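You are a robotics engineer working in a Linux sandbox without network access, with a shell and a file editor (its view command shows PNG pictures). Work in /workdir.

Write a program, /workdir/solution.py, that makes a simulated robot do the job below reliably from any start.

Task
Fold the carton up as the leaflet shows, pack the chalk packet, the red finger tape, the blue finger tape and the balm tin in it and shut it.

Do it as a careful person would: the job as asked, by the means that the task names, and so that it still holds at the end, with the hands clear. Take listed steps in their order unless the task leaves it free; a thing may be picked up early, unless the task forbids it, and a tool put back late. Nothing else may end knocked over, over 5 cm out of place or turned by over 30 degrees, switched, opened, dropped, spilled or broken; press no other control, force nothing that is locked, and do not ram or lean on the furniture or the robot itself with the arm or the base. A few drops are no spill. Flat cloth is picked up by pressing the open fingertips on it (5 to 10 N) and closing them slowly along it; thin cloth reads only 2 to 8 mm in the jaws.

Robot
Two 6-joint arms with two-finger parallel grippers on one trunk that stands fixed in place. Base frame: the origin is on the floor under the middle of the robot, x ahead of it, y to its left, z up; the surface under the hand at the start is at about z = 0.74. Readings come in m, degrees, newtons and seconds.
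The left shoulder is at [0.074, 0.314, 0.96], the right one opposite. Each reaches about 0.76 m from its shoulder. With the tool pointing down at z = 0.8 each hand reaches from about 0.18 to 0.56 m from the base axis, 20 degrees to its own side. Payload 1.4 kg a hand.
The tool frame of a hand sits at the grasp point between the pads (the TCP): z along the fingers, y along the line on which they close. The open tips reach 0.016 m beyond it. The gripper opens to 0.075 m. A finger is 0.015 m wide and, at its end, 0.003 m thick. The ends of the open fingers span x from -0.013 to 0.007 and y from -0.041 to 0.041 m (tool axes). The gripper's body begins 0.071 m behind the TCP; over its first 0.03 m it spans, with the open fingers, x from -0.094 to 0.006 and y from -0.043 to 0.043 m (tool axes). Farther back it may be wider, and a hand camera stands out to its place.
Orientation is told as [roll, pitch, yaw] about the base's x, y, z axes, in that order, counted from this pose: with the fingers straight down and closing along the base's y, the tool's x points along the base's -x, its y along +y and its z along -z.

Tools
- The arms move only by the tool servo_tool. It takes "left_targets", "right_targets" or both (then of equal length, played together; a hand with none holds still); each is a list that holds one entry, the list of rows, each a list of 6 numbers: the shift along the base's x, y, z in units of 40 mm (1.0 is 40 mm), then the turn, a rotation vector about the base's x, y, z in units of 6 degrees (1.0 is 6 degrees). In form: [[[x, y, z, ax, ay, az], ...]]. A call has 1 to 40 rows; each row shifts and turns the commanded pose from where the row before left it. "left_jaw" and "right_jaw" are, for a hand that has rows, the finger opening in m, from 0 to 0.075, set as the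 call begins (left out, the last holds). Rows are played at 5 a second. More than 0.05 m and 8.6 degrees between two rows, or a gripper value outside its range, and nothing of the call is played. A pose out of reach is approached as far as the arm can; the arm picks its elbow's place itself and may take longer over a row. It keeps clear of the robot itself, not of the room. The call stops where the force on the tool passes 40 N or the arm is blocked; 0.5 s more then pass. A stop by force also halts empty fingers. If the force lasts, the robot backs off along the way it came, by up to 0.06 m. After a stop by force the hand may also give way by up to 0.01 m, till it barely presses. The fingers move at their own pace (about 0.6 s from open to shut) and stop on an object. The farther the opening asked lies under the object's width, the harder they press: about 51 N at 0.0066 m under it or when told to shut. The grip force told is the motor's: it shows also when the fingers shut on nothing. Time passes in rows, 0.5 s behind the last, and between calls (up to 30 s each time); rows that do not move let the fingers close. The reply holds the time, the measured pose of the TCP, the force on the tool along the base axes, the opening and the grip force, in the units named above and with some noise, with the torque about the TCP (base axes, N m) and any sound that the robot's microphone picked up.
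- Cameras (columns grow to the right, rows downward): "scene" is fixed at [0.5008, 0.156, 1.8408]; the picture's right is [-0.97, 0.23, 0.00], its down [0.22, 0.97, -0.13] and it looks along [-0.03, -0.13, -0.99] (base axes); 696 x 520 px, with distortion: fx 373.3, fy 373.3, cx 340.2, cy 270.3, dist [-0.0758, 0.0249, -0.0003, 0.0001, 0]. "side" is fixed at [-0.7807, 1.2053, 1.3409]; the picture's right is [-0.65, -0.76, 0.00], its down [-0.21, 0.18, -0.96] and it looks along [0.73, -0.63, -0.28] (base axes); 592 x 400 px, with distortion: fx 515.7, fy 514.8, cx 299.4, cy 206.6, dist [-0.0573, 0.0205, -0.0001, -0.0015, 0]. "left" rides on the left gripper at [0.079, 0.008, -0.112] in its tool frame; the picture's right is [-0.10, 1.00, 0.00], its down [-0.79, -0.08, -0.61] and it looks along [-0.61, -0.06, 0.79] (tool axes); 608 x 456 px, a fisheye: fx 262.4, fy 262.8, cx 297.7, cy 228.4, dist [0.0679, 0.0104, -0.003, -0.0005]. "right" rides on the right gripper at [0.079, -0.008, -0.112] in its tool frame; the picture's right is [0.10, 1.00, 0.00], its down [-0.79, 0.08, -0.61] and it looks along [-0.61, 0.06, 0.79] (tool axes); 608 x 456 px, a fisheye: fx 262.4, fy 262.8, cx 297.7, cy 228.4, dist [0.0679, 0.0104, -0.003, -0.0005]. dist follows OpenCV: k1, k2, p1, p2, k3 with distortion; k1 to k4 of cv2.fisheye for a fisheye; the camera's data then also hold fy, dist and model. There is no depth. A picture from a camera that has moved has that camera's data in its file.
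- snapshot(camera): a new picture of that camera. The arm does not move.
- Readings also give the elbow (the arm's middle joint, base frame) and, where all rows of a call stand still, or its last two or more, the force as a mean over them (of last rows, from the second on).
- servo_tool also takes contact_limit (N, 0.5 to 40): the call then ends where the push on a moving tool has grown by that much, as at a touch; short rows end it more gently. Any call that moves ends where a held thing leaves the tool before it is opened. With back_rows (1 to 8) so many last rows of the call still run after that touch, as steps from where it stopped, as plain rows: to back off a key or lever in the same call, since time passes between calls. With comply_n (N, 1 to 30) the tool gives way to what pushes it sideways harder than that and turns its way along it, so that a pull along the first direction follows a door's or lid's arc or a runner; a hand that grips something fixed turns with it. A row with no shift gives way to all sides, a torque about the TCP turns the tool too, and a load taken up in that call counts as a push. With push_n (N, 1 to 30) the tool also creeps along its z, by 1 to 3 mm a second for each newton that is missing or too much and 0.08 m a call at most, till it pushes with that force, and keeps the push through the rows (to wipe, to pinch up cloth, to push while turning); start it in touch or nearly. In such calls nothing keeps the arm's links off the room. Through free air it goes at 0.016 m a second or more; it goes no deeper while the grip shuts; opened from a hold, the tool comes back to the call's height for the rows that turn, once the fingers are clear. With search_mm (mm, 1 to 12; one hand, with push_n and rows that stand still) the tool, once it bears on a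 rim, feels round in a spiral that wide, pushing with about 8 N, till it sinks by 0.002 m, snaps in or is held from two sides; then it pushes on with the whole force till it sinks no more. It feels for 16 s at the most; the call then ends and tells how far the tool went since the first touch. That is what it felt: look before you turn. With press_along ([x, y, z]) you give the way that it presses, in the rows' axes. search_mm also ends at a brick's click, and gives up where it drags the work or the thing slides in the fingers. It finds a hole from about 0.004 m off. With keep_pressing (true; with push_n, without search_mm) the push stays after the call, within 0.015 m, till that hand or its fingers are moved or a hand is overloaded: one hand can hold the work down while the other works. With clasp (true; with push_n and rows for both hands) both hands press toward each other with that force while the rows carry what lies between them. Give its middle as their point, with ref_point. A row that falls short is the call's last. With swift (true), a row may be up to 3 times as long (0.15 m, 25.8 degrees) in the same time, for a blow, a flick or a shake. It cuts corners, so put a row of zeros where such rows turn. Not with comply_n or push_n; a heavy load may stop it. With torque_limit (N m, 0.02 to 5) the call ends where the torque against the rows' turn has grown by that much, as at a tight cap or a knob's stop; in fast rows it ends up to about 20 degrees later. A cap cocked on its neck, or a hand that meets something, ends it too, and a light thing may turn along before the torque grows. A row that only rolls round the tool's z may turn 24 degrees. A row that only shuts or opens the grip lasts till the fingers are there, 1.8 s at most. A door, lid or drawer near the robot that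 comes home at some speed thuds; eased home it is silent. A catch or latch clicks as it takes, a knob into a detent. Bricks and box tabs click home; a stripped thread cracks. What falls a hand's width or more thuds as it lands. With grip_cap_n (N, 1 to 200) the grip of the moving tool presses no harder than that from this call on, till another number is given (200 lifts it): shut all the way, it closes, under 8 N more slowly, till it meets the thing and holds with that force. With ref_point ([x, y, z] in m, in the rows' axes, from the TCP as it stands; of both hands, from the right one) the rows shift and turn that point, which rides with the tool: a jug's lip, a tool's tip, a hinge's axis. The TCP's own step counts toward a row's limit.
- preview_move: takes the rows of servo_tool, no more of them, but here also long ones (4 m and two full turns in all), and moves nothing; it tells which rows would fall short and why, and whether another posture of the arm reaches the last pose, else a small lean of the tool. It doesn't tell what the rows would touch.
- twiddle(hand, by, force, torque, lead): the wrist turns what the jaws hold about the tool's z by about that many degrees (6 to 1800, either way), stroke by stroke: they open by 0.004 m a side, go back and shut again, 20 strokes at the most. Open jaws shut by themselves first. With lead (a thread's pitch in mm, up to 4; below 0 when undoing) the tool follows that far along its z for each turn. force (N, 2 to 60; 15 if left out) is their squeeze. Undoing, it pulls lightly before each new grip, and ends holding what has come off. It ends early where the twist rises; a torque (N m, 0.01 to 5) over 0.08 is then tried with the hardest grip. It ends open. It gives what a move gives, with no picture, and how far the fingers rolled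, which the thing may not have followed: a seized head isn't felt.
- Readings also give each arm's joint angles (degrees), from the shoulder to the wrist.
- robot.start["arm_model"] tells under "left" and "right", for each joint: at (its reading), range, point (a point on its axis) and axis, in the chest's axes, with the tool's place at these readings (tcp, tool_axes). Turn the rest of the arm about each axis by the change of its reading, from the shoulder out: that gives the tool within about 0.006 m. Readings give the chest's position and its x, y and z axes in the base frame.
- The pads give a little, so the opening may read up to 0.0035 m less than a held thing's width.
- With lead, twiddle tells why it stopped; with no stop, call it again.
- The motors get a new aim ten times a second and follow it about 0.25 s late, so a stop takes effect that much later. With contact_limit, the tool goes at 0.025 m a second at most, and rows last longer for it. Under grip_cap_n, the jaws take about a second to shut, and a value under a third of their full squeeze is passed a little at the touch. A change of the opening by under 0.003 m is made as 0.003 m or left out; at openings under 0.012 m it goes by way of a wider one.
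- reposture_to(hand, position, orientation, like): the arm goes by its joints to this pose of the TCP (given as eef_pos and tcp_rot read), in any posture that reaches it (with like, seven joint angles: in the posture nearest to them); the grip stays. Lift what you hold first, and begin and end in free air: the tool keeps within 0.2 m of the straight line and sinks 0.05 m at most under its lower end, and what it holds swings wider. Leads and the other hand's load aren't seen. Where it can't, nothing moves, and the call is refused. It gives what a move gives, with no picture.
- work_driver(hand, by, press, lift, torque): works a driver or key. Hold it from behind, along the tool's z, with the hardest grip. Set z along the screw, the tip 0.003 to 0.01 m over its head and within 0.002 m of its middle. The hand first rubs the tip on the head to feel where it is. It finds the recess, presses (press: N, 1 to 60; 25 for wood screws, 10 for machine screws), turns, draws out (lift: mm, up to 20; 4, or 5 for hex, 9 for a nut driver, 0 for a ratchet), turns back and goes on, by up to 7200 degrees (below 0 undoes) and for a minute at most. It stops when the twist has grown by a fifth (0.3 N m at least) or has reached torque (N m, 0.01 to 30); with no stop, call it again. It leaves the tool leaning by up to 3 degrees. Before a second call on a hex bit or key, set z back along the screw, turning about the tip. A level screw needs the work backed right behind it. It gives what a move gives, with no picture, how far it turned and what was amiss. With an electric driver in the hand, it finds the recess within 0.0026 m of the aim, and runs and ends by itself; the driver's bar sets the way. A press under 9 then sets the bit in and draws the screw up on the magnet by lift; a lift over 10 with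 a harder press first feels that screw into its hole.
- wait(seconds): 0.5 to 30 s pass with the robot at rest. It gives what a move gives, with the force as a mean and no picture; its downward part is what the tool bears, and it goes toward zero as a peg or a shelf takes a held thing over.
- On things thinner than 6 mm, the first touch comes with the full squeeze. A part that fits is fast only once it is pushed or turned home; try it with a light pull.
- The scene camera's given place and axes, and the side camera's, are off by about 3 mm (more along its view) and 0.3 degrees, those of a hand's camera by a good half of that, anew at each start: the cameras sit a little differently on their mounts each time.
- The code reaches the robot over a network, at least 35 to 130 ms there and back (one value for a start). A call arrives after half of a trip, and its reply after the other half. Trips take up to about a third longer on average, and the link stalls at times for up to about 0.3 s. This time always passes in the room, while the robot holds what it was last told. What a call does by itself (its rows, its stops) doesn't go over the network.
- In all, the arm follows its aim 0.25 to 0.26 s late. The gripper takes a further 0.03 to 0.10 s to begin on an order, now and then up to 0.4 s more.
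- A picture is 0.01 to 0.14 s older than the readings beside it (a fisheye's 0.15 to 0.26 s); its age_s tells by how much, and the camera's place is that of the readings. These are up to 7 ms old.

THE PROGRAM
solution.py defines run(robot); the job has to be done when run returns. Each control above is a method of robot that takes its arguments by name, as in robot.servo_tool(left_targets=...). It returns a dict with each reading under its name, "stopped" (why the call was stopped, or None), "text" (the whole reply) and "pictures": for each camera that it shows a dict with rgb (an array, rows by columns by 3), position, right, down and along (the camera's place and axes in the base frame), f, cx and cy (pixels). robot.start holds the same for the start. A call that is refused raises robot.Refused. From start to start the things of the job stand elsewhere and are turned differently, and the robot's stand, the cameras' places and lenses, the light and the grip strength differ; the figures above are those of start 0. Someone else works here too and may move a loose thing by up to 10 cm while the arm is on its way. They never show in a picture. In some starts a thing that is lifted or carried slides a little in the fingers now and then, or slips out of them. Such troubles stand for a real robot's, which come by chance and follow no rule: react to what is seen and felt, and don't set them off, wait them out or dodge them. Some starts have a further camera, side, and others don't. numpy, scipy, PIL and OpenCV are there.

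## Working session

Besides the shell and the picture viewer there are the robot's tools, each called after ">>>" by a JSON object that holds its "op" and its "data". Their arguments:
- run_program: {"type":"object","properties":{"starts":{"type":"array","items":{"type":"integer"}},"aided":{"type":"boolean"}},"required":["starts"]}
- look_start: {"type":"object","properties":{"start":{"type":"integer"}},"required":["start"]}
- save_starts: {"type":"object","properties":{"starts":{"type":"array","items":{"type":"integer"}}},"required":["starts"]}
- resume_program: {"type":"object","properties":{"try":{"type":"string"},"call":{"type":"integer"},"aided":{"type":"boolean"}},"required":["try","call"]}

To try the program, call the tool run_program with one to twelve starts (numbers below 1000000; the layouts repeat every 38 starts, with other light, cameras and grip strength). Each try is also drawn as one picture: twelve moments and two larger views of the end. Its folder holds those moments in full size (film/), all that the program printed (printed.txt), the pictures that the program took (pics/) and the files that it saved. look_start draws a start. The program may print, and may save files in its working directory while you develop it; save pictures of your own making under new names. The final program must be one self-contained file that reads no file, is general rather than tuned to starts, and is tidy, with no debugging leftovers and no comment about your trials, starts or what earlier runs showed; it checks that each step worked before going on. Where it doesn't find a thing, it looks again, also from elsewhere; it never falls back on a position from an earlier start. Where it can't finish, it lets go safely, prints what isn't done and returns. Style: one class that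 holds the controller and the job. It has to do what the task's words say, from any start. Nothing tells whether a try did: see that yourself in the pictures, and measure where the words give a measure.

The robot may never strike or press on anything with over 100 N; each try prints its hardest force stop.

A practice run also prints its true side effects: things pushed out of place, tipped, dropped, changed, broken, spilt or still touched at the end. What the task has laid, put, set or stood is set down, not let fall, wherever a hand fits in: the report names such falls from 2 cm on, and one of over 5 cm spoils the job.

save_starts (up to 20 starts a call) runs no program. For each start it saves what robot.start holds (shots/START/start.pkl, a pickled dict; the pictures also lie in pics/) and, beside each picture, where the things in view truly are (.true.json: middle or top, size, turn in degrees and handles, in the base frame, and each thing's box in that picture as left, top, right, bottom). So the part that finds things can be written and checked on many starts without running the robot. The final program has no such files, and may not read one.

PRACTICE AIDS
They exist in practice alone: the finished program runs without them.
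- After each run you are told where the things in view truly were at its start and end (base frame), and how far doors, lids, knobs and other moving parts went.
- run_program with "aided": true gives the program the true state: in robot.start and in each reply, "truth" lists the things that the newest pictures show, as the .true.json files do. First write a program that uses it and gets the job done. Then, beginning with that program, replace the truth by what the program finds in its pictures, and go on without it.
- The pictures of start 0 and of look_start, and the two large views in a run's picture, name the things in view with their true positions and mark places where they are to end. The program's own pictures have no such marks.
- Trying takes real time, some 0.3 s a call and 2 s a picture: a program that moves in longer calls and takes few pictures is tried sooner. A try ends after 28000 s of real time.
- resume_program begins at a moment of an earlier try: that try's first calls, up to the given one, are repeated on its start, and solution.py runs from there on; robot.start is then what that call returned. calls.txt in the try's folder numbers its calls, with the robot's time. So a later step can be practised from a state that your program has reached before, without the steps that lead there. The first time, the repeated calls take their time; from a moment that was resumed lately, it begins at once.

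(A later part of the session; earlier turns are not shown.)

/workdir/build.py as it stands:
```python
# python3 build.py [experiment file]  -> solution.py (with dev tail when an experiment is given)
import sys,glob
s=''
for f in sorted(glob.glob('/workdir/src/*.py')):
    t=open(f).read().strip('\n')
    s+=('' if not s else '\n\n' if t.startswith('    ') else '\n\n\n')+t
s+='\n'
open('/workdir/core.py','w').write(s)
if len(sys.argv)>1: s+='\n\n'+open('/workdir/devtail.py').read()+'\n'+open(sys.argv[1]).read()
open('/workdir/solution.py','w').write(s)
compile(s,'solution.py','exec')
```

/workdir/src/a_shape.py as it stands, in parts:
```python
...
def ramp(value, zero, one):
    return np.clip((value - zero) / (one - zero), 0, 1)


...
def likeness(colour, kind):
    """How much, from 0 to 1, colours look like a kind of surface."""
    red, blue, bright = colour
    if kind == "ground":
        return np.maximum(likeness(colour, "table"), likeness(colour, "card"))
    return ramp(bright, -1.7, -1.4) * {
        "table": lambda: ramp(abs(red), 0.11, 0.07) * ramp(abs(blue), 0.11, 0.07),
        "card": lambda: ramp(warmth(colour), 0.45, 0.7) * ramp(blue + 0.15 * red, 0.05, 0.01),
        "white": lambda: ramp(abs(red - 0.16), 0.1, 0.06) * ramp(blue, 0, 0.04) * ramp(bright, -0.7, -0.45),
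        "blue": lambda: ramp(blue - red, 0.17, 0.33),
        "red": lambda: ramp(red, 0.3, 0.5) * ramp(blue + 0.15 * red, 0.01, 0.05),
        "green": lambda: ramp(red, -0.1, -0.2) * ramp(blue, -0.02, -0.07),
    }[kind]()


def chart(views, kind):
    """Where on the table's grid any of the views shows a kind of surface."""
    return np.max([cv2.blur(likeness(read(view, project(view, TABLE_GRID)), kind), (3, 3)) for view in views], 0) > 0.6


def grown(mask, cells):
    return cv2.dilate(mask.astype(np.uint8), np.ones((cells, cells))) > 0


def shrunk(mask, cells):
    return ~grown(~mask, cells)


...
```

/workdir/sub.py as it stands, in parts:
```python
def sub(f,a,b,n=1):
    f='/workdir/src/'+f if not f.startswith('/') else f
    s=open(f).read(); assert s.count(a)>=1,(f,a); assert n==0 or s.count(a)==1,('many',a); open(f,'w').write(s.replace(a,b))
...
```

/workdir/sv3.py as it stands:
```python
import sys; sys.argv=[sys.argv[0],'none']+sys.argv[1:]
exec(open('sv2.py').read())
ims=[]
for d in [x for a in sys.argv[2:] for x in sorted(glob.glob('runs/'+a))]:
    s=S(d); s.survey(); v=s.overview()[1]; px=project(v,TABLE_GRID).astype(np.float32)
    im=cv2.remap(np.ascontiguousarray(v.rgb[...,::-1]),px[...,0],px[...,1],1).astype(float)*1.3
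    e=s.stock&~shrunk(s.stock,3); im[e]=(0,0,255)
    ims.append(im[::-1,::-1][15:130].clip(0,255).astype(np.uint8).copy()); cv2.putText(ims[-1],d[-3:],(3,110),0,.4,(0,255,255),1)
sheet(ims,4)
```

```bash
cd /workdir && cat src/d_see.py
```

```text
    # ------------------------------------------------------------------ seeing

    def view(self, camera):
        """A new picture, with its colours taken against the table's and the camera's true place."""
        self.call("wait", seconds=0.5)
        view = develop(self.call("snapshot", camera=camera)["pictures"][camera])
        view.colour -= self.table_colour[camera]
        table = view.colour[(abs(view.colour) < [0.06, 0.06, 0.8]).all(2)]
        view.colour -= np.median(table, 0) if len(table) > 3000 else 0
        view.bare = self.edge + 0.012, self.foot - 0.005
        if camera in HANDS:
            self.arms[camera].droop += 0.12 * np.clip(self.load(camera) / STIFFNESS, -DEGREE, DEGREE)
            read_tcp, read_turn = self.chain(camera, self.joints(camera))[:2]
            tcp, turn = self.pose(camera)
            view.mount = read_turn.T @ (view.eye - read_tcp), read_turn.T @ view.axes
            view.eye, view.axes = tcp + turn @ (view.mount[0] + self.arms[camera].error[17:]), turn @ view.mount[1]
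        return view

    def fit(self, view, place, folds, doubt, reaches, parts=PARTS):
        """Shift the camera, the carton and its folds till the rims of the parts lie on the picture's edges.

        `doubt` tells how far each may be off: the camera's place and axes, the carton's place and
        heading, the folds that are neither flat nor locked. Returns the new place and folds, and the share of the rims that fit.
        """
        sigma = np.repeat(doubt * np.array([1, DEGREE, 1, DEGREE, DEGREE]), [3, 3, 2, 1, len(PARTS)])
        sigma[9:] *= [folds[part] != 0 and part not in self.locked for part in PARTS]
        moved = np.zeros(len(sigma))
        for reach in reaches:
            turns, shifts = panel_frames(place, folds)
            seen = seek_rims(view, turns, shifts, reach, parts)
            if seen is None:
                return place, folds, 0
            axes = np.einsum("pij,pj->pi", turns, [np.cross(panel.outward, UP) for panel in PANELS.values()])
            pivots = shifts + np.einsum("pij,pj->pi", turns, [
                panel.outward * panel.crease + UP * CARD / 2 for panel in PANELS.values()])
            swing = (np.cross(seen.points[:, None] - pivots, seen.across[:, None]) * axes).sum(2)
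            jacobian = seen.scale[:, None] * sigma * np.c_[
                -seen.across, -np.cross(seen.points - view.eye, seen.across), seen.across[:, :2],
                np.cross(seen.points - shifts[0], seen.across)[:, 2], swing * CARRIES[seen.owner]]
            step, trust = np.zeros(len(sigma)), seen.found * seen.weight
            for spread in reach / 2, reach / 3, reach / 5, reach / 5:
                weight = trust / (1 + ((seen.offset - jacobian @ step) / spread) ** 2) ** 2 / 2
                covariance = np.linalg.inv(jacobian.T @ (jacobian * weight[:, None]) + np.eye(len(sigma)))
                step = covariance @ (jacobian.T @ (weight * seen.offset) - moved)
            agree = trust @ (abs(seen.offset - jacobian @ step) < 1.2)
            moved, step = moved + step, step * sigma
            view.eye, view.axes = view.eye + step[:3], spin(step[3:6]) @ view.axes
            view.doubt = (covariance * np.outer(sigma, sigma))[:6, :6]
            place = place + step[6:9] / [1, 1, DEGREE]
            folds = {part: folds[part] + change / DEGREE for part, change in zip(PARTS, step[9:])}
        return place, folds, agree / max(110, seen.weight @ np.maximum(seen.clear, seen.found))

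    def find_folds(self, view, place, folds, spans, parts):
        """The folds, within their spans, at which the parts' rims agree best with the picture."""
        def score(trial):
            seen = seek_rims(view, *panel_frames(place, trial), coarse, parts)
            change = 0.02 * sum(abs(trial[part] - folds[part]) for part in spans)
            if seen is None:
                return -change
            weight = seen.weight * ramp(taken.query(seen.pixels)[0], 2, 6)      # another part's edge tells nothing
            return weight @ (seen.found * (1 - (seen.offset / (coarse + 1)) ** 2) - 0.4) - change

        others = seek_rims(view, *panel_frames(place, folds), 2, [part for part in PARTS if part not in parts])
        taken, coarse = KDTree(others.pixels if others else np.zeros((1, 2))), 2.0 * len(spans)
        grid = product(*(np.arange(low, high + 1, coarse) for low, high in spans.values()))
        return max(({**folds, **dict(zip(spans, angles))} for angles in grid), key=score)

    def note(self, view, unsure):
        """Take the carton's place and folds from a hand's view; `unsure` gives spans for folds that have changed."""
        def carried(roots):
            return [part for part in PARTS if any(hangs_on(part, root) for root in roots)]

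        def sought(place, folds):
            view.eye, view.axes = camera
            place, folds, _ = self.fit(view, place, folds, [0.001, 0.2, 0.015, 4, 2], (16, 10, 6, 3), sure)
            for number, spans in enumerate(searches):
                later = carried([part for others in searches[number + 1:] for part in others])
                folds = self.find_folds(view, place, folds, spans, [part for part in carried(spans) if part not in later])
            view.eye, view.axes = camera
            place, folds, share = self.fit(view, place, folds, [0.001, 0.2, 0.005, 1, 4], (6, 4, 3, 2))
            return share - 0.08 * (np.linalg.norm((place - self.place)[:2]) > 0.04), place, folds, view.eye, view.axes

        # Two folds in a row are sought together; otherwise each by itself, from the base outward.
        searches = [unsure] if len(unsure) == 2 else [{part: span} for part, span in unsure.items()]
        sure = [part for part in PARTS if part not in carried(unsure)]
        guesses = [self.folds] + [{**self.folds, **{part: np.interp(share, [0, 1], span) for part, span in unsure.items()}}
                                  for share in (0.25, 0.45, 0.65) if unsure]
        camera, headings = (view.eye, view.axes), self.place[2] + np.arange(-36, 37, 3)
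        best = sought(self.place, self.folds)
        for guess in guesses:
            if best[0] < FAIR_FIT + 0.14:
                view.eye, view.axes = camera
                place = match(view, card_solids(guess), "table", self.place, 0.14, headings, 0.004)[1]
                best = max(best, sought(place, guess), key=lambda entry: entry[0])
        self.misses = self.misses + 1 if best[0] < FAIR_FIT else 0
        if self.misses:
            self.place, self.folds = self.find_carton(self.overview(), guesses, headings)
            raise Fault("the carton does not look as expected")
        _, self.place, self.folds, view.eye, view.axes = best

    def overview(self):
        """Two views of the scene camera; the arms hide different parts of the table in them."""
        views = []
        for aside in 0.13, HOME[1]:
            for hand in HANDS:
                self.rise(hand, TABLE + 0.19)
            self.move({hand: Way(np.r_[HOME[0], aside * side, TABLE + 0.19], DOWN) for hand, side in HANDS.items()},
                      step=0.03, degrees=7)
            views.append(self.view("scene"))
        return views

    def find_carton(self, views, guesses, headings):
        """The carton's place in the scene camera's views, and the best of the guesses of its folds."""
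        found = [(*match(view, card_solids(folds), "table", TABLE_MIDDLE, (0.25, 0.35), headings, 0.008), view, folds)
                 for view in views for folds in guesses]
        score, place, view, folds = max(found, key=lambda entry: entry[0])
        if score < 0.5:
            raise Fault("the carton is not to be seen")
        return self.fit(view, place, folds, [0, 0, 0.02, 5, 5], (6, 3, 2))[0], folds

    def find_item(self, view, name, centre, span, cell):
        """The item's place, if the view shows it within the span of the centre."""
        item = ITEMS[name]
        score, place = match(view, item.solids, "ground", centre, span,
                             [0] if item.round else np.arange(0, 360, 10), cell, item.height)
        if score > 0.6:
            return match(view, item.solids, "ground", place, 3 * cell,
                         place[2] + ([0] if item.round else np.arange(-8, 9, 2)), cell / 2, item.height)
        return 0, None

    def find_items(self, views, names):
        for name in names:
            score, place = max((self.find_item(view, name, TABLE_MIDDLE, (0.36, 0.62), 0.003) for view in views),
                               key=lambda entry: entry[0])
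            if score > 0.65:
                self.items[name] = place

    def survey(self):
        """Find the blank, the things, the table's near edge, the wall on the right, the leaflet and the stock."""
        views = self.overview()
        self.place = self.find_carton(views, [self.folds], np.arange(0, 360, 4))[0]
        self.find_items(views, ITEMS)
        table, card, white = (chart(views, kind) for kind in ("table", "card", "white"))
        for name, place in self.items.items():
            card |= np.linalg.norm(TABLE_GRID[..., :2] - place[:2], axis=2) < ITEMS[name].radius + 0.012
        self.ground = patches(grown(table | card, 3), 19, 19)
        x, y = TABLE_GRID[..., 0], TABLE_GRID[..., 1]
        table = patches(table & self.ground, 7, 7)
        self.edge = np.percentile(np.where(table, x, 1).min(0)[abs(y[0]) < 0.55], 12) - 0.005
        self.wall = np.percentile(np.where(table, y, 0).min(1)[abs(x[:, 0] - self.edge - 0.22) < 0.2], 15) - 0.005
        paper = white & ~self.ground & (x > self.place[0] + 0.14) & (abs(y) < 0.33)
        paper = patches(shrunk(grown(paper, 7), 7), 40, 5)
        self.stock = grown(shrunk(~self.ground & ~grown(paper, 11) & (x > self.edge + 0.3), 9), 11)
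        self.leaflet = TABLE_GRID[paper]
        ahead = self.leaflet[:, 0]
        self.foot = np.percentile(ahead[ahead < ahead.min() + 0.04], 5) if len(ahead) else np.inf

    def plan_work(self):
        """Choose where the carton is folded, with its lid to the nearer side, and which hand takes which end."""
        lid_left = cos(self.place[2]) > 0
        self.front, self.back = ("right", "left") if lid_left else ("left", "right")
        self.near = -1 if lid_left else 1       # the side of the carton's own x that faces the robot
        y = max(-0.055, self.wall + 0.44) if lid_left else max(0.055, self.wall + 0.535)
        self.bench = np.array([max(np.clip(self.foot - 0.145, 0.395, 0.41), self.edge + 0.07), y, 0 if lid_left else 180])
        self.first_bench = np.r_[max(np.clip(self.foot - 0.165, 0.35, 0.385), self.edge + 0.04), self.bench[1:]]

    def viewpoint(self, hand, spread, high):
        """A pose, drawn at random, from which the hand sees the blank: all of it from high up, or as at work."""
        side, homeward = HANDS[hand], self.homeward(hand, self.at(0, 0.07))
        for _ in range(100):
            x, y, z, roll, lean, tilt = spread.uniform([-0.1, -0.08, 0.06, -25, 0, -25], [0.11, 0.22, 0.13, 115, 30, 45])
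            point, camera = np.r_[self.bench[:2] + [x, side * y], TABLE], about(UP, -side * roll) @ -X
            if high:
                camera = about(UP, roll - 45) @ homeward
                point, z, lean, tilt = self.at(0, 0.07) + camera * (0.1 + x) + homeward * y / 2, 0.2, lean / 2, tilt / 2
            way = raised(Way(point, slant(camera, lean, side * np.cross(UP, camera), tilt)), TABLE + z)
            if self.clear_of_room(way._replace(at=way.at + 0.03 * X)) and not self.hindrance(hand, [way], 50):
                return way
        raise Fault(f"the {hand} hand cannot get over the blank")

    def calibrate(self, hand, spread):
        """Learn how the arm is off its told model, from its camera's views of the flat blank."""
        def misfit(error):
            rows = []
            for q, view, weight in sights:
                tcp, turn = self.true_pose(hand, q, error * ARM_ERROR)
                eye = tcp + turn @ (view.mount[0] + (error * ARM_ERROR)[17:])
                rows.append(weight @ np.r_[eye - view.eye, between(view.axes, turn @ view.mount[1])])
            return np.r_[np.ravel(rows), error]

        arm, sights = self.arms[hand], []
        arm.error = np.zeros(len(ARM_ERROR))
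        for _ in range(2 * SIGHTS):
            high = len(sights) < 5
            self.move({hand: self.viewpoint(hand, spread, high)}, step=0.025, degrees=7)
            view = self.view(hand)
            if high:
                seen = match(view, card_solids(self.folds), "table", self.place, 0.08,
                             self.place[2] + np.arange(-12, 13, 2), 0.004)[1]
                twist = about(UP, self.place[2] - seen[2])
                view.eye, view.axes = np.r_[self.place[:2], 0] + twist @ (view.eye - np.r_[seen[:2], 0]), twist @ view.axes
            if self.fit(view, self.place, self.folds, [0.015, 4, 0, 0, 0], (20, 14, 10, 6, 3, 2))[2] < FAIR_FIT:
                continue
            weight = np.linalg.inv(np.linalg.cholesky(view.doubt + np.diag(UNEXPLAINED ** 2)))
            sights.append((self.joints(hand) - FLEX * self.load(hand), view, weight))
            if len(sights) in (2, 5, 9, 15, SIGHTS):
                result = least_squares(misfit, arm.error / ARM_ERROR, loss="soft_l1", f_scale=1.5, max_nfev=20)
                arm.error = result.x * ARM_ERROR
            if len(sights) == SIGHTS:
                return np.median(abs(result.fun)) < 1.5
        return False

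    def get_bearings(self):
        def learn(attempt):
            self.survey()
            self.plan_work()
            for hand in list(unlearnt):
                if self.calibrate(hand, np.random.default_rng(attempt)):
                    unlearnt.remove(hand)
                self.withdraw(hand)
                self.ground |= chart([self.view(hand)], "table")

        unlearnt = list(HANDS)
        self.persist("the cameras do not agree on where the carton is", lambda: None, lambda: not unlearnt, learn, 3)
```

```bash
cd /workdir && cat sv2.py && cat src/e_about.py
```

```text
# survey regression on the real overview pictures of runs
from tr import *
class S(CartonPacker):
    def __init__(s,d):
        n=int(d.split('start')[1]); n=n if os.path.exists(f'shots/{n}') else n%38
        class R: start=pickle.load(open(f'/workdir/shots/{n}/start.pkl','rb'))
        super().__init__(R); s.d=d
    def overview(s):
        V=[load(f)[0] for f in sorted(glob.glob(s.d+'/p00*sc.pkl'))[:2]]
        for v in V:
            t=table_colour(v); v.colour=v.colour-t; v.colour-=np.median(v.colour[(abs(v.colour)<[.06,.06,.8]).all(2)],0); v.bare=-9,9
        return V
for d in sorted(glob.glob('runs/'+sys.argv[1])):
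    if len(glob.glob(d+'/p000*sc.pkl'))<2: continue
    s=S(d); s.survey(); print(d[5:],f'e{s.edge*100:.1f} w{-s.wall*100:.1f} f{s.foot*100:.1f} i{len(s.items)}',end=' | ')
    # ------------------------------------------------------------------ getting about the carton

    def at(self, x, y, z=0.0):
        """A point given in the carton's frame."""
        return np.r_[self.place[:2], TABLE] + about(UP, self.place[2]) @ [x, y, z]

    @property
    def lidward(self):
        return about(UP, self.place[2]) @ Y

    @property
    def robotward(self):
        return about(UP, self.place[2]) @ X * self.near

    def outward(self, hand):
        """From the carton toward the end that the hand works at."""
        return self.lidward if hand == self.back else -self.lidward

    def other(self, hand):
        return self.front if hand == self.back else self.back

    def clearance(self, start, end):
        """The level at which a hand passes over all that stands near the line between two points."""
        turns, shifts = panel_frames(self.place, self.folds)
        owner = RIMS[:, 6].astype(int)
        points = np.einsum("nij,nj->ni", turns[owner], RIMS[:, :3]) + shifts[owner] - start * [1, 1, 0]
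        run = (end - start)[:2]
        nearest = np.clip(points[:, :2] @ run / max(run @ run, 1e-9), 0, 1)[:, None] * run
        return points[np.linalg.norm(points[:, :2] - nearest, axis=1) < 0.11, 2].max(initial=TABLE + 0.025) + 0.025

    def homeward(self, hand, point):
        return unit(np.r_[self.arms[hand].points[0, :2] - point[:2], 0])

    def lifted(self, hand, way, level):
        """The way raised to the level; the fingers swing outward, or toward plumb, where the arm would not reach so high."""
        axis, plumb = np.cross(UP, self.homeward(hand, way.at)), np.cross(UP, way.turn[:, 2])
        swings = sorted(product(range(0, 49, 8), (0, 0.3, 0.6, 1)), key=lambda swing: swing[0] + 45 * swing[1])
        for bend, (lean, share) in product((np.radians(27), STRAIGHT_ELBOW), swings):
            above = raised(way._replace(turn=about(axis, lean) @ spin(plumb * share) @ way.turn), level)
            q = self.posture(hand, above)
            if above.at[2] == way.at[2] or q is not None and self.elbow(hand, q) > bend:
                return above
        raise Fault(f"the {hand} hand cannot get up so high")

    def rise(self, hand, level):
        """Stop pushing, and lift the hand to the level."""
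        here = self.aim(hand, self.arms[hand].spot)
        if here.force.any() or hull(here)[:, 2].min() < level - 0.004:
            self.move({hand: [raised(here, 0), self.lifted(hand, here, level)]})

    def travel(self, hand, way, jaw=None):
        """Go over the top of everything to a point of a path, and come down on it."""
        level = self.clearance(self.aim(hand).at, way.at)
        self.rise(hand, level)
        if hand in self.lost:
            self.find_command(hand)
        above = self.lifted(hand, way, level)
        self.move({hand: above}, step=0.03, degrees=7, **({} if jaw is None else dict(jaws={hand: jaw}, cap=200)))
        if above.at[2] > way.at[2] or way.force.any():
            self.move({hand: way}, step=0.012)

    def withdraw(self, hand):
        home = HOME * [1, HANDS[hand], 1]
        if np.linalg.norm((self.aim(hand).at - home)[:2]) > 0.01:
            self.travel(hand, Way(home, DOWN))

    def recover(self):
        """Let go of the card and get both hands up and out of each other's way, from wherever they are."""
        first, second = sorted(HANDS, key=lambda hand: self.arms[hand].post is not None)
        for hand in first, second, first:       # the second may have been in the way of the first
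            try:
                if hand in self.lost:
                    self.take_over(hand)
                if 0.002 < self.width(hand) < JAW - 0.005:
                    self.grip(hand, JAW, cap=200)
                self.rise(hand, TABLE + 0.13)
                if hand in self.lost:
                    self.find_command(hand)
                if self.place is not None:
                    self.withdraw(hand)
            except Fault as fault:
                print(f"The {hand} hand could not draw back:", fault)

    def hold(self, hand, spot, tilt, force, inward=0):
        """Hold the carton down at a spot of its frame, with shut fingers that slant in from the hand's end."""
        if self.arms[hand].post != spot:
            turns = (slant(self.robotward, lean, -self.outward(hand), tilt) for lean in (0, 10, 20))
            way, = self.choose(hand, ([Way(self.at(*spot), turn, -force * UP - inward * self.outward(hand))]
                                      for turn in turns), elbow=30)
            self.travel(hand, Way(way.at + 0.006 * UP, way.turn), 0)
            self.move({hand: way}, step=0.004)
            self.arms[hand].post = spot

    def peer(self, hand, way, unsure):
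        """Look at the carton from a pose, or from nearer home if that is out of reach, and note what has changed."""
        homeward, level = self.homeward(hand, way.at), hull(way)[:, 2].min() + 0.025 * (self.misses % 3)
        askew = np.arctan2(np.cross(way.turn[:, 0], homeward)[2], way.turn[:, 0] @ homeward)
        ways = (raised(Way(way.at + homeward * short,
                           about(np.cross(UP, homeward), 250 * short) @ spin(UP * askew * share) @ way.turn), level)
                for short, share in ((0, 0), (0.015, 0), (-0.02, 0), (0.03, 0.15), (0.06, 0.4), (0.1, 0.8), (0.14, 1)))
        self.travel(hand, self.choose(hand, ([way] for way in ways))[0], JAW)
        view = self.view(hand)
        self.note(view, unsure)
        return view

    def look(self, hand, spot, camera, unsure, lean=15):
        """Look at a spot of the carton's frame from a side."""
        point = self.at(*spot)
        self.peer(hand, raised(Way(point, slant(camera, lean)), max(TABLE + 0.09, self.clearance(point, point))), unsure)

    def fold(self, failure, look, done, act, tries):
        """Persist in a fold; slide the carton where it has strayed, or where the work is out of reach."""
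        def act_or_slide(attempt):
            ahead = np.clip(self.place[0], self.first_bench[0], self.bench[0] + 0.05)
            if (abs(np.r_[self.place[:2] - [ahead, self.bench[1]], wrap(self.place[2] - self.bench[2])]) > [0.04, 0.035, 9]).any():
                return self.bring(ahead)
            try:
                act(attempt)
            except OutOfReach as trouble:
                self.recover()
                self.bring(max(self.place[0] + trouble.shift, self.edge + 0.04))

        self.persist(failure, look, done, act_or_slide, tries)

    def bring_back(self):
        if self.place[0] > self.bench[0] + 0.02:
            self.bring(self.bench[0])

    def bring(self, ahead):
        """Slide the carton, under a fingertip of each hand, till it lies square at the bench and so far ahead."""
        def miss():
            return np.r_[goal[:2] - self.place[:2], wrap(goal[2] - self.place[2])]

        def there():
            return (abs(miss()) < np.multiply([0.006, 0.012, 2.5], 1 + max(0, drags - 2) / 2)).all()

        def drag(attempt):
            nonlocal drags
            shift = miss() * 0.6 ** (attempt - drags)       # a shorter drag after one that could not be made
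            places = [self.place + shift * part for part in np.linspace(0, 1, 2 + int(abs(shift[2]) / 8))]
            paths = {}
            for hand, y in (self.front, -0.06), (self.back, 0.19):
                x = self.near * np.clip((self.at(0, y)[0] - ahead) * 0.6, -0.06, min(0.06, ahead - self.edge - 0.025))
                points = [np.r_[place[:2], TABLE] + about(UP, place[2]) @ [x, y, CARD] for place in places]
                pull = unit(points[-1] - points[0]) * 5.5
                paths[hand] = self.choose(hand, (
                    [Way(point, slant(-X, lean), pull - 12 * UP) for point, lean in zip(points, np.linspace(*leans, len(points)))]
                    for leans in sorted(product((0, 12, 24), repeat=2), key=sum)))
            drags += 1
            for hand, ways in paths.items():
                self.travel(hand, Way(ways[0].at + 0.003 * UP, ways[0].turn), 0)
            self.move({hand: ways[0]._replace(force=-12 * UP) for hand, ways in paths.items()}, step=0.004)
            starts = {hand: self.place_of(hand) - ways[0].at for hand, ways in paths.items()}
            self.move(paths, step=0.008)
            for _ in range(3):
                lags = {hand: (ways[-1].at + starts[hand] - self.place_of(hand)) * [1, 1, 0] for hand, ways in paths.items()}
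                if max(map(np.linalg.norm, lags.values())) > 0.004:
                    self.move({hand: ways[-1]._replace(force=self.arms[hand].force + 170 * lags[hand].clip(-0.015, 0.015))
                               for hand, ways in paths.items()})
            ends = {hand: Way(np.r_[self.place_of(hand)[:2], TABLE + CARD], ways[-1].turn) for hand, ways in paths.items()}
            self.place = self.place + 0.9 * shift
            self.move({hand: [way._replace(force=-12 * UP), way, self.lifted(hand, way, TABLE + 0.08)]
                       for hand, way in ends.items()})

        goal, drags = np.r_[ahead, self.bench[1:]], 0
        self.persist("the carton does not slide into place",
                     lambda: self.look(self.front, (0, -0.06), self.outward(self.front), {}), there, drag, 10)
```

```bash
cd /workdir && cat src/g_pack.py
```

```text
    # ------------------------------------------------------------------ the things

    def in_the_way(self, name, point):
        """Whether the item, at this point, would be under the blank on its route, or under a hand that reaches far."""
        room = ITEMS[name].radius + 0.045
        for place in self.route:
            x, y = (about(UP, -place[2]) @ np.r_[point[:2] - place[:2], 0])[:2]
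            if np.hypot(max(0, abs(x) - 0.135), max(0, y - 0.31, -0.17 - y)) < room:
                return True
        return any(np.linalg.norm((place + 0.17 * self.homeward(ITEMS[other].hand, place) - point)[:2]) < room
                   for other, place in self.items.items() if other != name and self.distance(other) > 0.64)

    def make_room(self):
        """Set aside the things that lie where the carton is to be slid and folded, and slide it there."""
        self.route = [self.place + np.r_[self.first_bench[:2] - self.place[:2], wrap(self.bench[2] - self.place[2])] * part
                      for part in np.linspace(0.2, 1, 5)] + [self.bench]
        for name in sorted(ITEMS, key=self.distance):
            self.clear_away(name)
        self.bring(self.first_bench[0])
        self.route = [self.bench]

    def clear_away(self, name):
        def look():
            self.search(name)
            if self.in_the_way(name, self.items[name]):
                self.close_look(name)

        self.persist(f"the {name} cannot be moved out of the way", look,
                     lambda: not self.in_the_way(name, self.items[name]), lambda _: self.set_aside(name), 5)

    def distance(self, name):
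        """How far the item lies from its arm's foot."""
        return np.linalg.norm(self.items.get(name, TABLE_MIDDLE)[:2] - self.arms[ITEMS[name].hand].points[0, :2])

    def search(self, name):
        """Look for an item whose place is not known with the scene camera, and failing that with the hands' cameras."""
        if name not in self.items:
            self.find_items(self.overview(), [name])
        for (hand, side), y, x in product(HANDS.items(), (0.34, 0.18), (0.3, 0.47)):
            if name not in self.items:
                self.withdraw(self.other(hand))
                self.travel(hand, Way(np.array([x, side * y, TABLE + 0.17]), slant(-X, 20)), JAW)
                self.find_items([self.view(hand)], [name])
        if name not in self.items:
            raise Fault(f"the {name} is nowhere to be seen")

    def grasps(self, name, lean, skews):
        """The ways of taking the item, with this lean, that keep the hand off the other things."""
        item, place = ITEMS[name], self.items[name]
        homeward = self.homeward(item.hand, place)
        if item.round:
            cameras = [about(UP, angle) @ homeward for angle in (0, 30, -30, 60, -60, 90, -90)]
        else:
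            lengthwise = about(UP, place[2]) @ X
            cameras = [about(UP, skew) @ lengthwise * sign for skew in skews for sign in (1, -1)]
            cameras = [camera for camera in cameras if camera @ homeward > -0.3]
        point = np.r_[place[:2], TABLE + 0.006]
        stretch = ramp(lean, 44, 54)       # at full stretch the fingertips take the item short of its middle
        ways = [Way(point + stretch * (camera * item.radius * 0.48 + UP * 0.006), slant(camera, lean)) for camera in cameras]
        return [way for way in ways if self.spares(name, way)]

    def spares(self, name, way):
        """Whether the low parts of the hand stay clear of the other items."""
        low = hull(way)[hull(way)[:, 2] < TABLE + 0.045, :2]
        return all(np.linalg.norm(low - place[:2], axis=1).min() > ITEMS[other].radius + 0.012
                   for other, place in self.items.items() if other != name)

    def reachable(self, hand, way):
        return not self.hindrance(hand, [raised(way, TABLE + 0.055), way], elbow=28)

    def close_look(self, name):
        """Find the item anew from just over it; someone may have moved it."""
        hand = ITEMS[name].hand
        self.withdraw(self.other(hand))
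        for _ in range(3):
            self.search(name)
            place = self.items[name]
            cameras = [about(UP, angle) @ self.homeward(hand, place) for angle in (0, 50, -50, 90, -90)]
            over = (Way(np.r_[place[:2], TABLE + 0.09] + camera * short, slant(camera, lean)) for camera in cameras
                    for lean, short in ((10, 0), (0, -0.03), (25, 0.01), (35, 0.04), (45, 0.08), (45, 0.16)))
            self.travel(hand, self.choose(hand, ([way] for way in over))[0], JAW)
            seen = self.find_item(self.view(hand), name, place, 0.13, 0.002)[1]
            if seen is None:
                del self.items[name]
                continue
            self.items[name] = seen
            if np.linalg.norm((seen - place)[:2]) < 0.04:
                return
        raise Fault(f"the {name} is not to be seen from close by")

    def carry(self, name, take, put):
        """Take the item at one point of a path and set it down at another, or else back where it was."""
        hand = ITEMS[name].hand

        def held():
            return 0.04 < self.width(hand) < 0.058

        def set_down(way):
            self.rise(hand, TABLE + 0.03)
            for step in self.lifted(hand, way, self.clearance(self.aim(hand).at, way.at)), way:
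                if held():
                    self.travel(hand, step)
            if held():
                self.items[name] = np.r_[way.at[:2], np.degrees(np.arctan2(way.turn[1, 1], way.turn[0, 1])) + 90]
            self.grip(hand, self.width(hand) + 0.011 if held() else JAW, cap=200, rows=4)
            self.rise(hand, TABLE + 0.07)

        self.travel(hand, take, JAW)
        if self.place_of(hand)[2] > take.at[2] + 0.005:       # an outstretched arm sticks on its way down
            self.move({hand: take._replace(force=-3 * UP)})
            if self.place_of(hand)[2] > take.at[2] + 0.009:
                raise Fault(f"a finger has come down on the {name}")
        self.grip(hand, 0, cap=9, rows=7)
        for way in put, put, take, take:
            try:
                return set_down(way)
            except Fault as fault:
                print("Trying again:", fault)
                for each in self.lost:
                    self.take_over(each)
        raise Fault(f"the {name} cannot be set down")

    def free_spots(self, name):
        """Places on the bare table, in easy reach and out of the way, nearest to the item first."""
        hand = ITEMS[name].hand
        bare = shrunk(self.ground, 19)
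        spots = TABLE_GRID[::3, ::3][bare[::3, ::3]]
        reach = np.linalg.norm((spots - self.arms[hand].points[0])[:, :2], axis=1)
        spots = spots[(reach < 0.53) & (spots[:, 0] > 0.33) & (spots[:, 1] > self.wall + 0.08)]
        for other, place in self.items.items():
            if other != name:
                spots = spots[np.linalg.norm(spots[:, :2] - place[:2], axis=1) > ITEMS[other].radius + 0.075]
        spots = spots[np.argsort(np.linalg.norm(spots[:, :2] - self.items[name][:2], axis=1))]
        return [spot for spot in spots
                if not any(self.in_the_way(name, spot + 0.012 * way) for way in (X, Y, -X, -Y))][:40:4]

    def set_aside(self, name):
        """Move the item to a free spot, from where it is easily taken."""
        hand, spots = ITEMS[name].hand, self.free_spots(name)
        takes = ((way, lean) for skews, lean in product(([0], [12, -12], [24, -24]), (5, 20, 35, 44, 48, 51, 54))
                 for way in self.grasps(name, lean, skews) if self.reachable(hand, way))
        take = None
        for take, lean in takes:
            for spot in spots:
                put = Way(spot + (take.at[2] - TABLE - 0.001) * UP, slant(self.homeward(hand, spot), lean))
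                if self.spares(name, put) and self.reachable(hand, put):
                    return self.carry(name, take, put)
        if take:
            raise Fault(f"the {name} cannot be set aside")
        self.draw_near(name)

    def draw_near(self, name):
        """Hook the shut fingers over the far edge of an item that cannot be taken where it lies, and pull it nearer."""
        def plan(length, tilt, sign):
            return [Way(hook + pull * part, slant(sign * np.cross(UP, homeward), 0, -homeward, tilt - 170 * part))
                    for part in np.linspace(0, length, 4)]

        def free(length):
            track = np.r_[place[:2], TABLE] + np.linspace(0, length, 8)[:, None] * pull
            return all(self.gap(other, track).min() > item.radius + 0.005 for other in set(self.items) - {name})

        item, place = ITEMS[name], self.items[name]
        homeward, axes = self.homeward(item.hand, place), about(UP, place[2]).T[:2]
        pull = homeward if item.round else max([*axes, *-axes], key=homeward.dot)
        depth = (item.solids[0][1][:, :2] @ axes @ pull).max()
        hook = np.r_[place[:2], TABLE + item.height - 0.008] - pull * (depth + 0.017)
        plans = product(filter(free, (0.17, 0.1, 0.05)), (35, 45, 50, 55, 59), (1, -1))
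        start, *ways = self.choose(item.hand, (plan(*choice) for choice in plans), elbow=28)
        self.travel(item.hand, start, 0)
        self.move({item.hand: ways + [ways[-1]._replace(at=ways[-1].at - 0.01 * pull)]}, step=0.007)
        self.rise(item.hand, TABLE + 0.06)
        self.items[name] = place + np.r_[(ways[-1].at - start.at - 0.01 * pull)[:2], 0]

    def pack(self):
        for name in ITEMS:
            self.pack_item(name)

    def packed(self, name):
        x, y = (about(UP, -self.place[2]) @ np.r_[self.items[name][:2] - self.place[:2], 0])[:2]
        return abs(x) < 0.08 and abs(y) < 0.065

    def gap(self, name, points):
        """How far the points lie from the item."""
        item, place = ITEMS[name], self.items[name]
        offsets = abs((points - np.r_[place[:2], TABLE]) @ about(UP, place[2]))[:, :2]
        if item.round:
            return np.linalg.norm(offsets, axis=1) - item.radius
        return np.linalg.norm((offsets - item.solids[0][1].max(0)[:2]).clip(0), axis=1)

    def slot(self, name):
        """The item's own place in the carton, or the nearest one where it and the fingers have room."""
        grid = np.array([ITEMS[name].slot, *product(np.linspace(-0.052, 0.052, 27), np.linspace(-0.04, 0.04, 21))])
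        spots = self.at(0, 0) - grid @ [self.robotward, self.near * self.lidward]
        cost = np.linalg.norm(grid - grid[0], axis=1)
        for other in filter(self.packed, set(self.items) - {name}):
            for along, room in (0, 0.031), (0.031, 0.01), (-0.031, 0.01):
                cost += 30 * (room - self.gap(other, spots + along * self.robotward)).clip(0)
        return spots[cost.argmin()]

    def pack_item(self, name):
        item, hand = ITEMS[name], ITEMS[name].hand

        def look():
            self.withdraw(self.other(hand))
            self.look_in(hand)
            seen = self.find_item(self.inside, name, self.slot(name), 0.03, 0.001)[1]
            if seen is None:
                self.close_look(name)
            else:
                self.items[name] = seen

        def act(_):
            for lean, swerve in product((8, 17, 26, 32, 38), (0, 25) if item.round else (0,)):
                camera = self.outward(hand) * cos(swerve) + self.robotward * sin(swerve) if item.round else self.robotward
                put = Way(self.slot(name) + (0.005 + CARD) * UP, slant(camera, lean))
                take = next((way for way in self.grasps(name, lean, [0]) if self.reachable(hand, way)), None)
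                if take and self.reachable(hand, put):
                    return self.carry(name, take, put)
            self.set_aside(name)

        self.persist(f"the {name} does not get into the carton", look, lambda: self.packed(name), act, 8)

    def look_in(self, hand):
        turn = slant(self.robotward, 5, -self.outward(hand), 15)
        self.inside = self.peer(hand, Way(self.at(0, 0, 0.12) + self.outward(hand) * 0.01 - self.robotward * 0.02, turn), {})
```

View /workdir/m1.png

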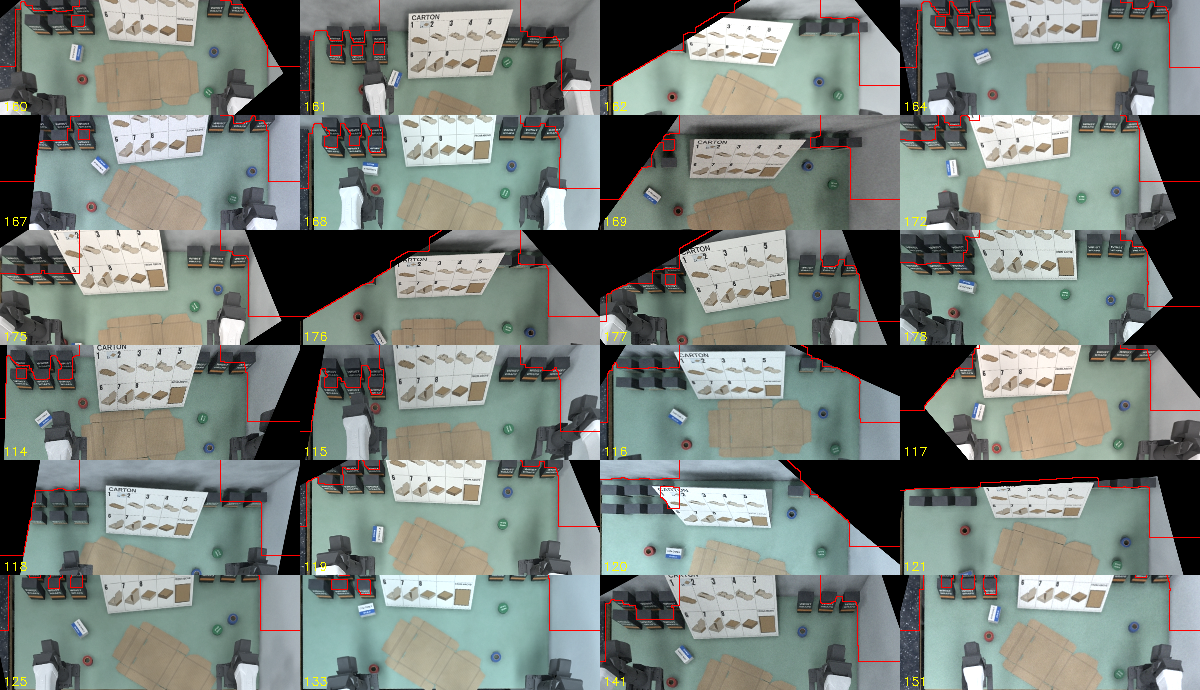

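```bash
cd /workdir && cat sub.py && cat > e1.py <<'E'
from sub import *
sub('a_shape.py','''        return np.maximum(likeness(colour, "table"), likeness(colour, "card"))
''','''        return np.maximum(likeness(colour, "table"), likeness(colour, "card"))
    if kind == "black":
        return ramp(bright, -0.5, -0.7) * (bright > -5) * ramp(abs(red - blue), 0.3, 0.2)
''')
sub('d_see.py','''        self.stock = grown(shrunk(~self.ground & ~grown(paper, 11) & (x > self.edge + 0.3), 9), 11)
''','''        black = np.all([chart([view], "black") for view in views], 0) & (x > self.edge + 0.35) & (y > self.wall + 0.03)
        self.stock = grown(shrunk(shrunk(grown(black, 5), 5), 7), 9)
''')
E
python3 e1.py && python3 build.py && python3 sv3.py '144*' '137*'
```

```text
def sub(f,a,b,n=1):
    f='/workdir/src/'+f if not f.startswith('/') else f
    s=open(f).read(); assert s.count(a)>=1,(f,a); assert n==0 or s.count(a)==1,('many',a); open(f,'w').write(s.replace(a,b))
def between(f,a,b,new):
    f='/workdir/src/'+f if not f.startswith('/') else f
    s=open(f).read(); i=s.index(a); j=s.index(b,i+1) if b else len(s); open(f,'w').write(s[:i]+new+s[j:])
```

View /workdir/m1.png

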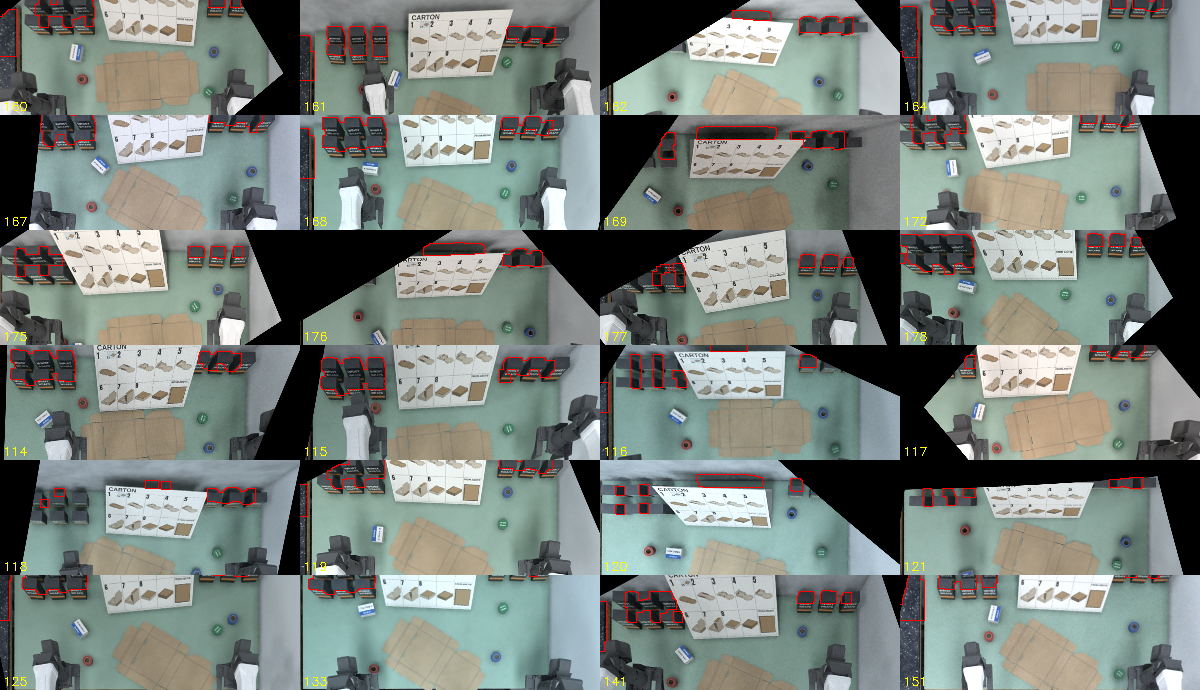

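```bash
cd /workdir && cat > e1.py <<'E'
from sub import *
sub('a_shape.py','''        return ramp(bright, -0.5, -0.7) * (bright > -5) * ramp(abs(red - blue), 0.3, 0.2)
''','''        return ramp(bright, -0.25, -0.45) * (bright > -5) * (1 - likeness(colour, "table"))
''')
sub('d_see.py','''        self.stock = grown(shrunk(shrunk(grown(black, 5), 5), 7), 9)
''','''        self.stock = grown(shrunk(grown(black & ~grown(card, 5), 3), 9), 9)
''')
E
python3 e1.py && python3 build.py && python3 sv3.py '144*' '137*' ; cat mk.sh
```

```text
export OMP_NUM_THREADS=1 OPENBLAS_NUM_THREADS=1; python3 mock.py $@ | grep -v "^Trying" | sed -E 's/make_room://g; s/the //g; s/FAULT //g; s/\((cha|red|blu|bal) (5|8|17|20|26|35|44)\) ?//g; s/ [0-9]+s / /' | sed -E "s/[a-z_]+:table -0.00[34] ?//g" | grep -vE "^[0-9]+: $" | cut -c1-${W:-230}
```

View /workdir/m1.png

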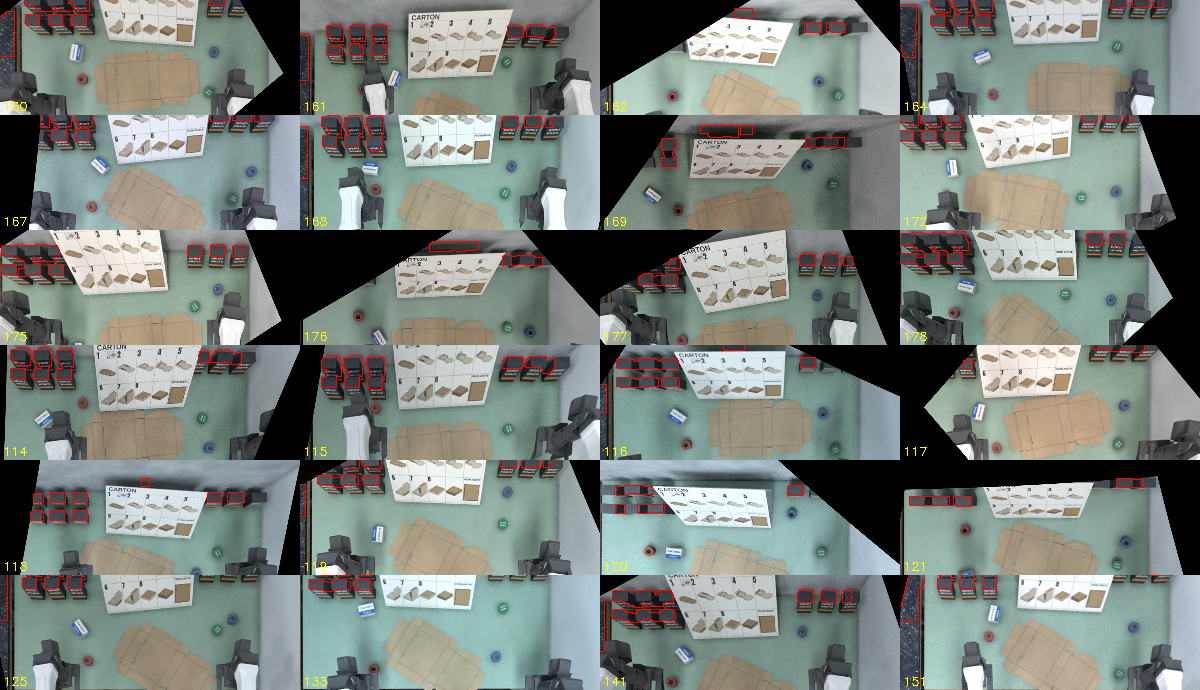

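```bash
cd /workdir && cat > e1.py <<'E'
from sub import *
sub('a_shape.py','''        return ramp(bright, -0.25, -0.45) * (bright > -5) * (1 - likeness(colour, "table"))
''','''        return ramp(bright + 0.25 * likeness(colour, "table"), -0.25, -0.45) * (bright > -5)
''')
sub('d_see.py','''        self.stock = grown(shrunk(grown(black & ~grown(card, 5), 3), 9), 9)
''','''        self.stock = grown(shrunk(grown(black, 5), 11), 11)
''')
E
python3 e1.py && python3 build.py && python3 sv3.py '144*' '137*'
```

```text
(no output)
```

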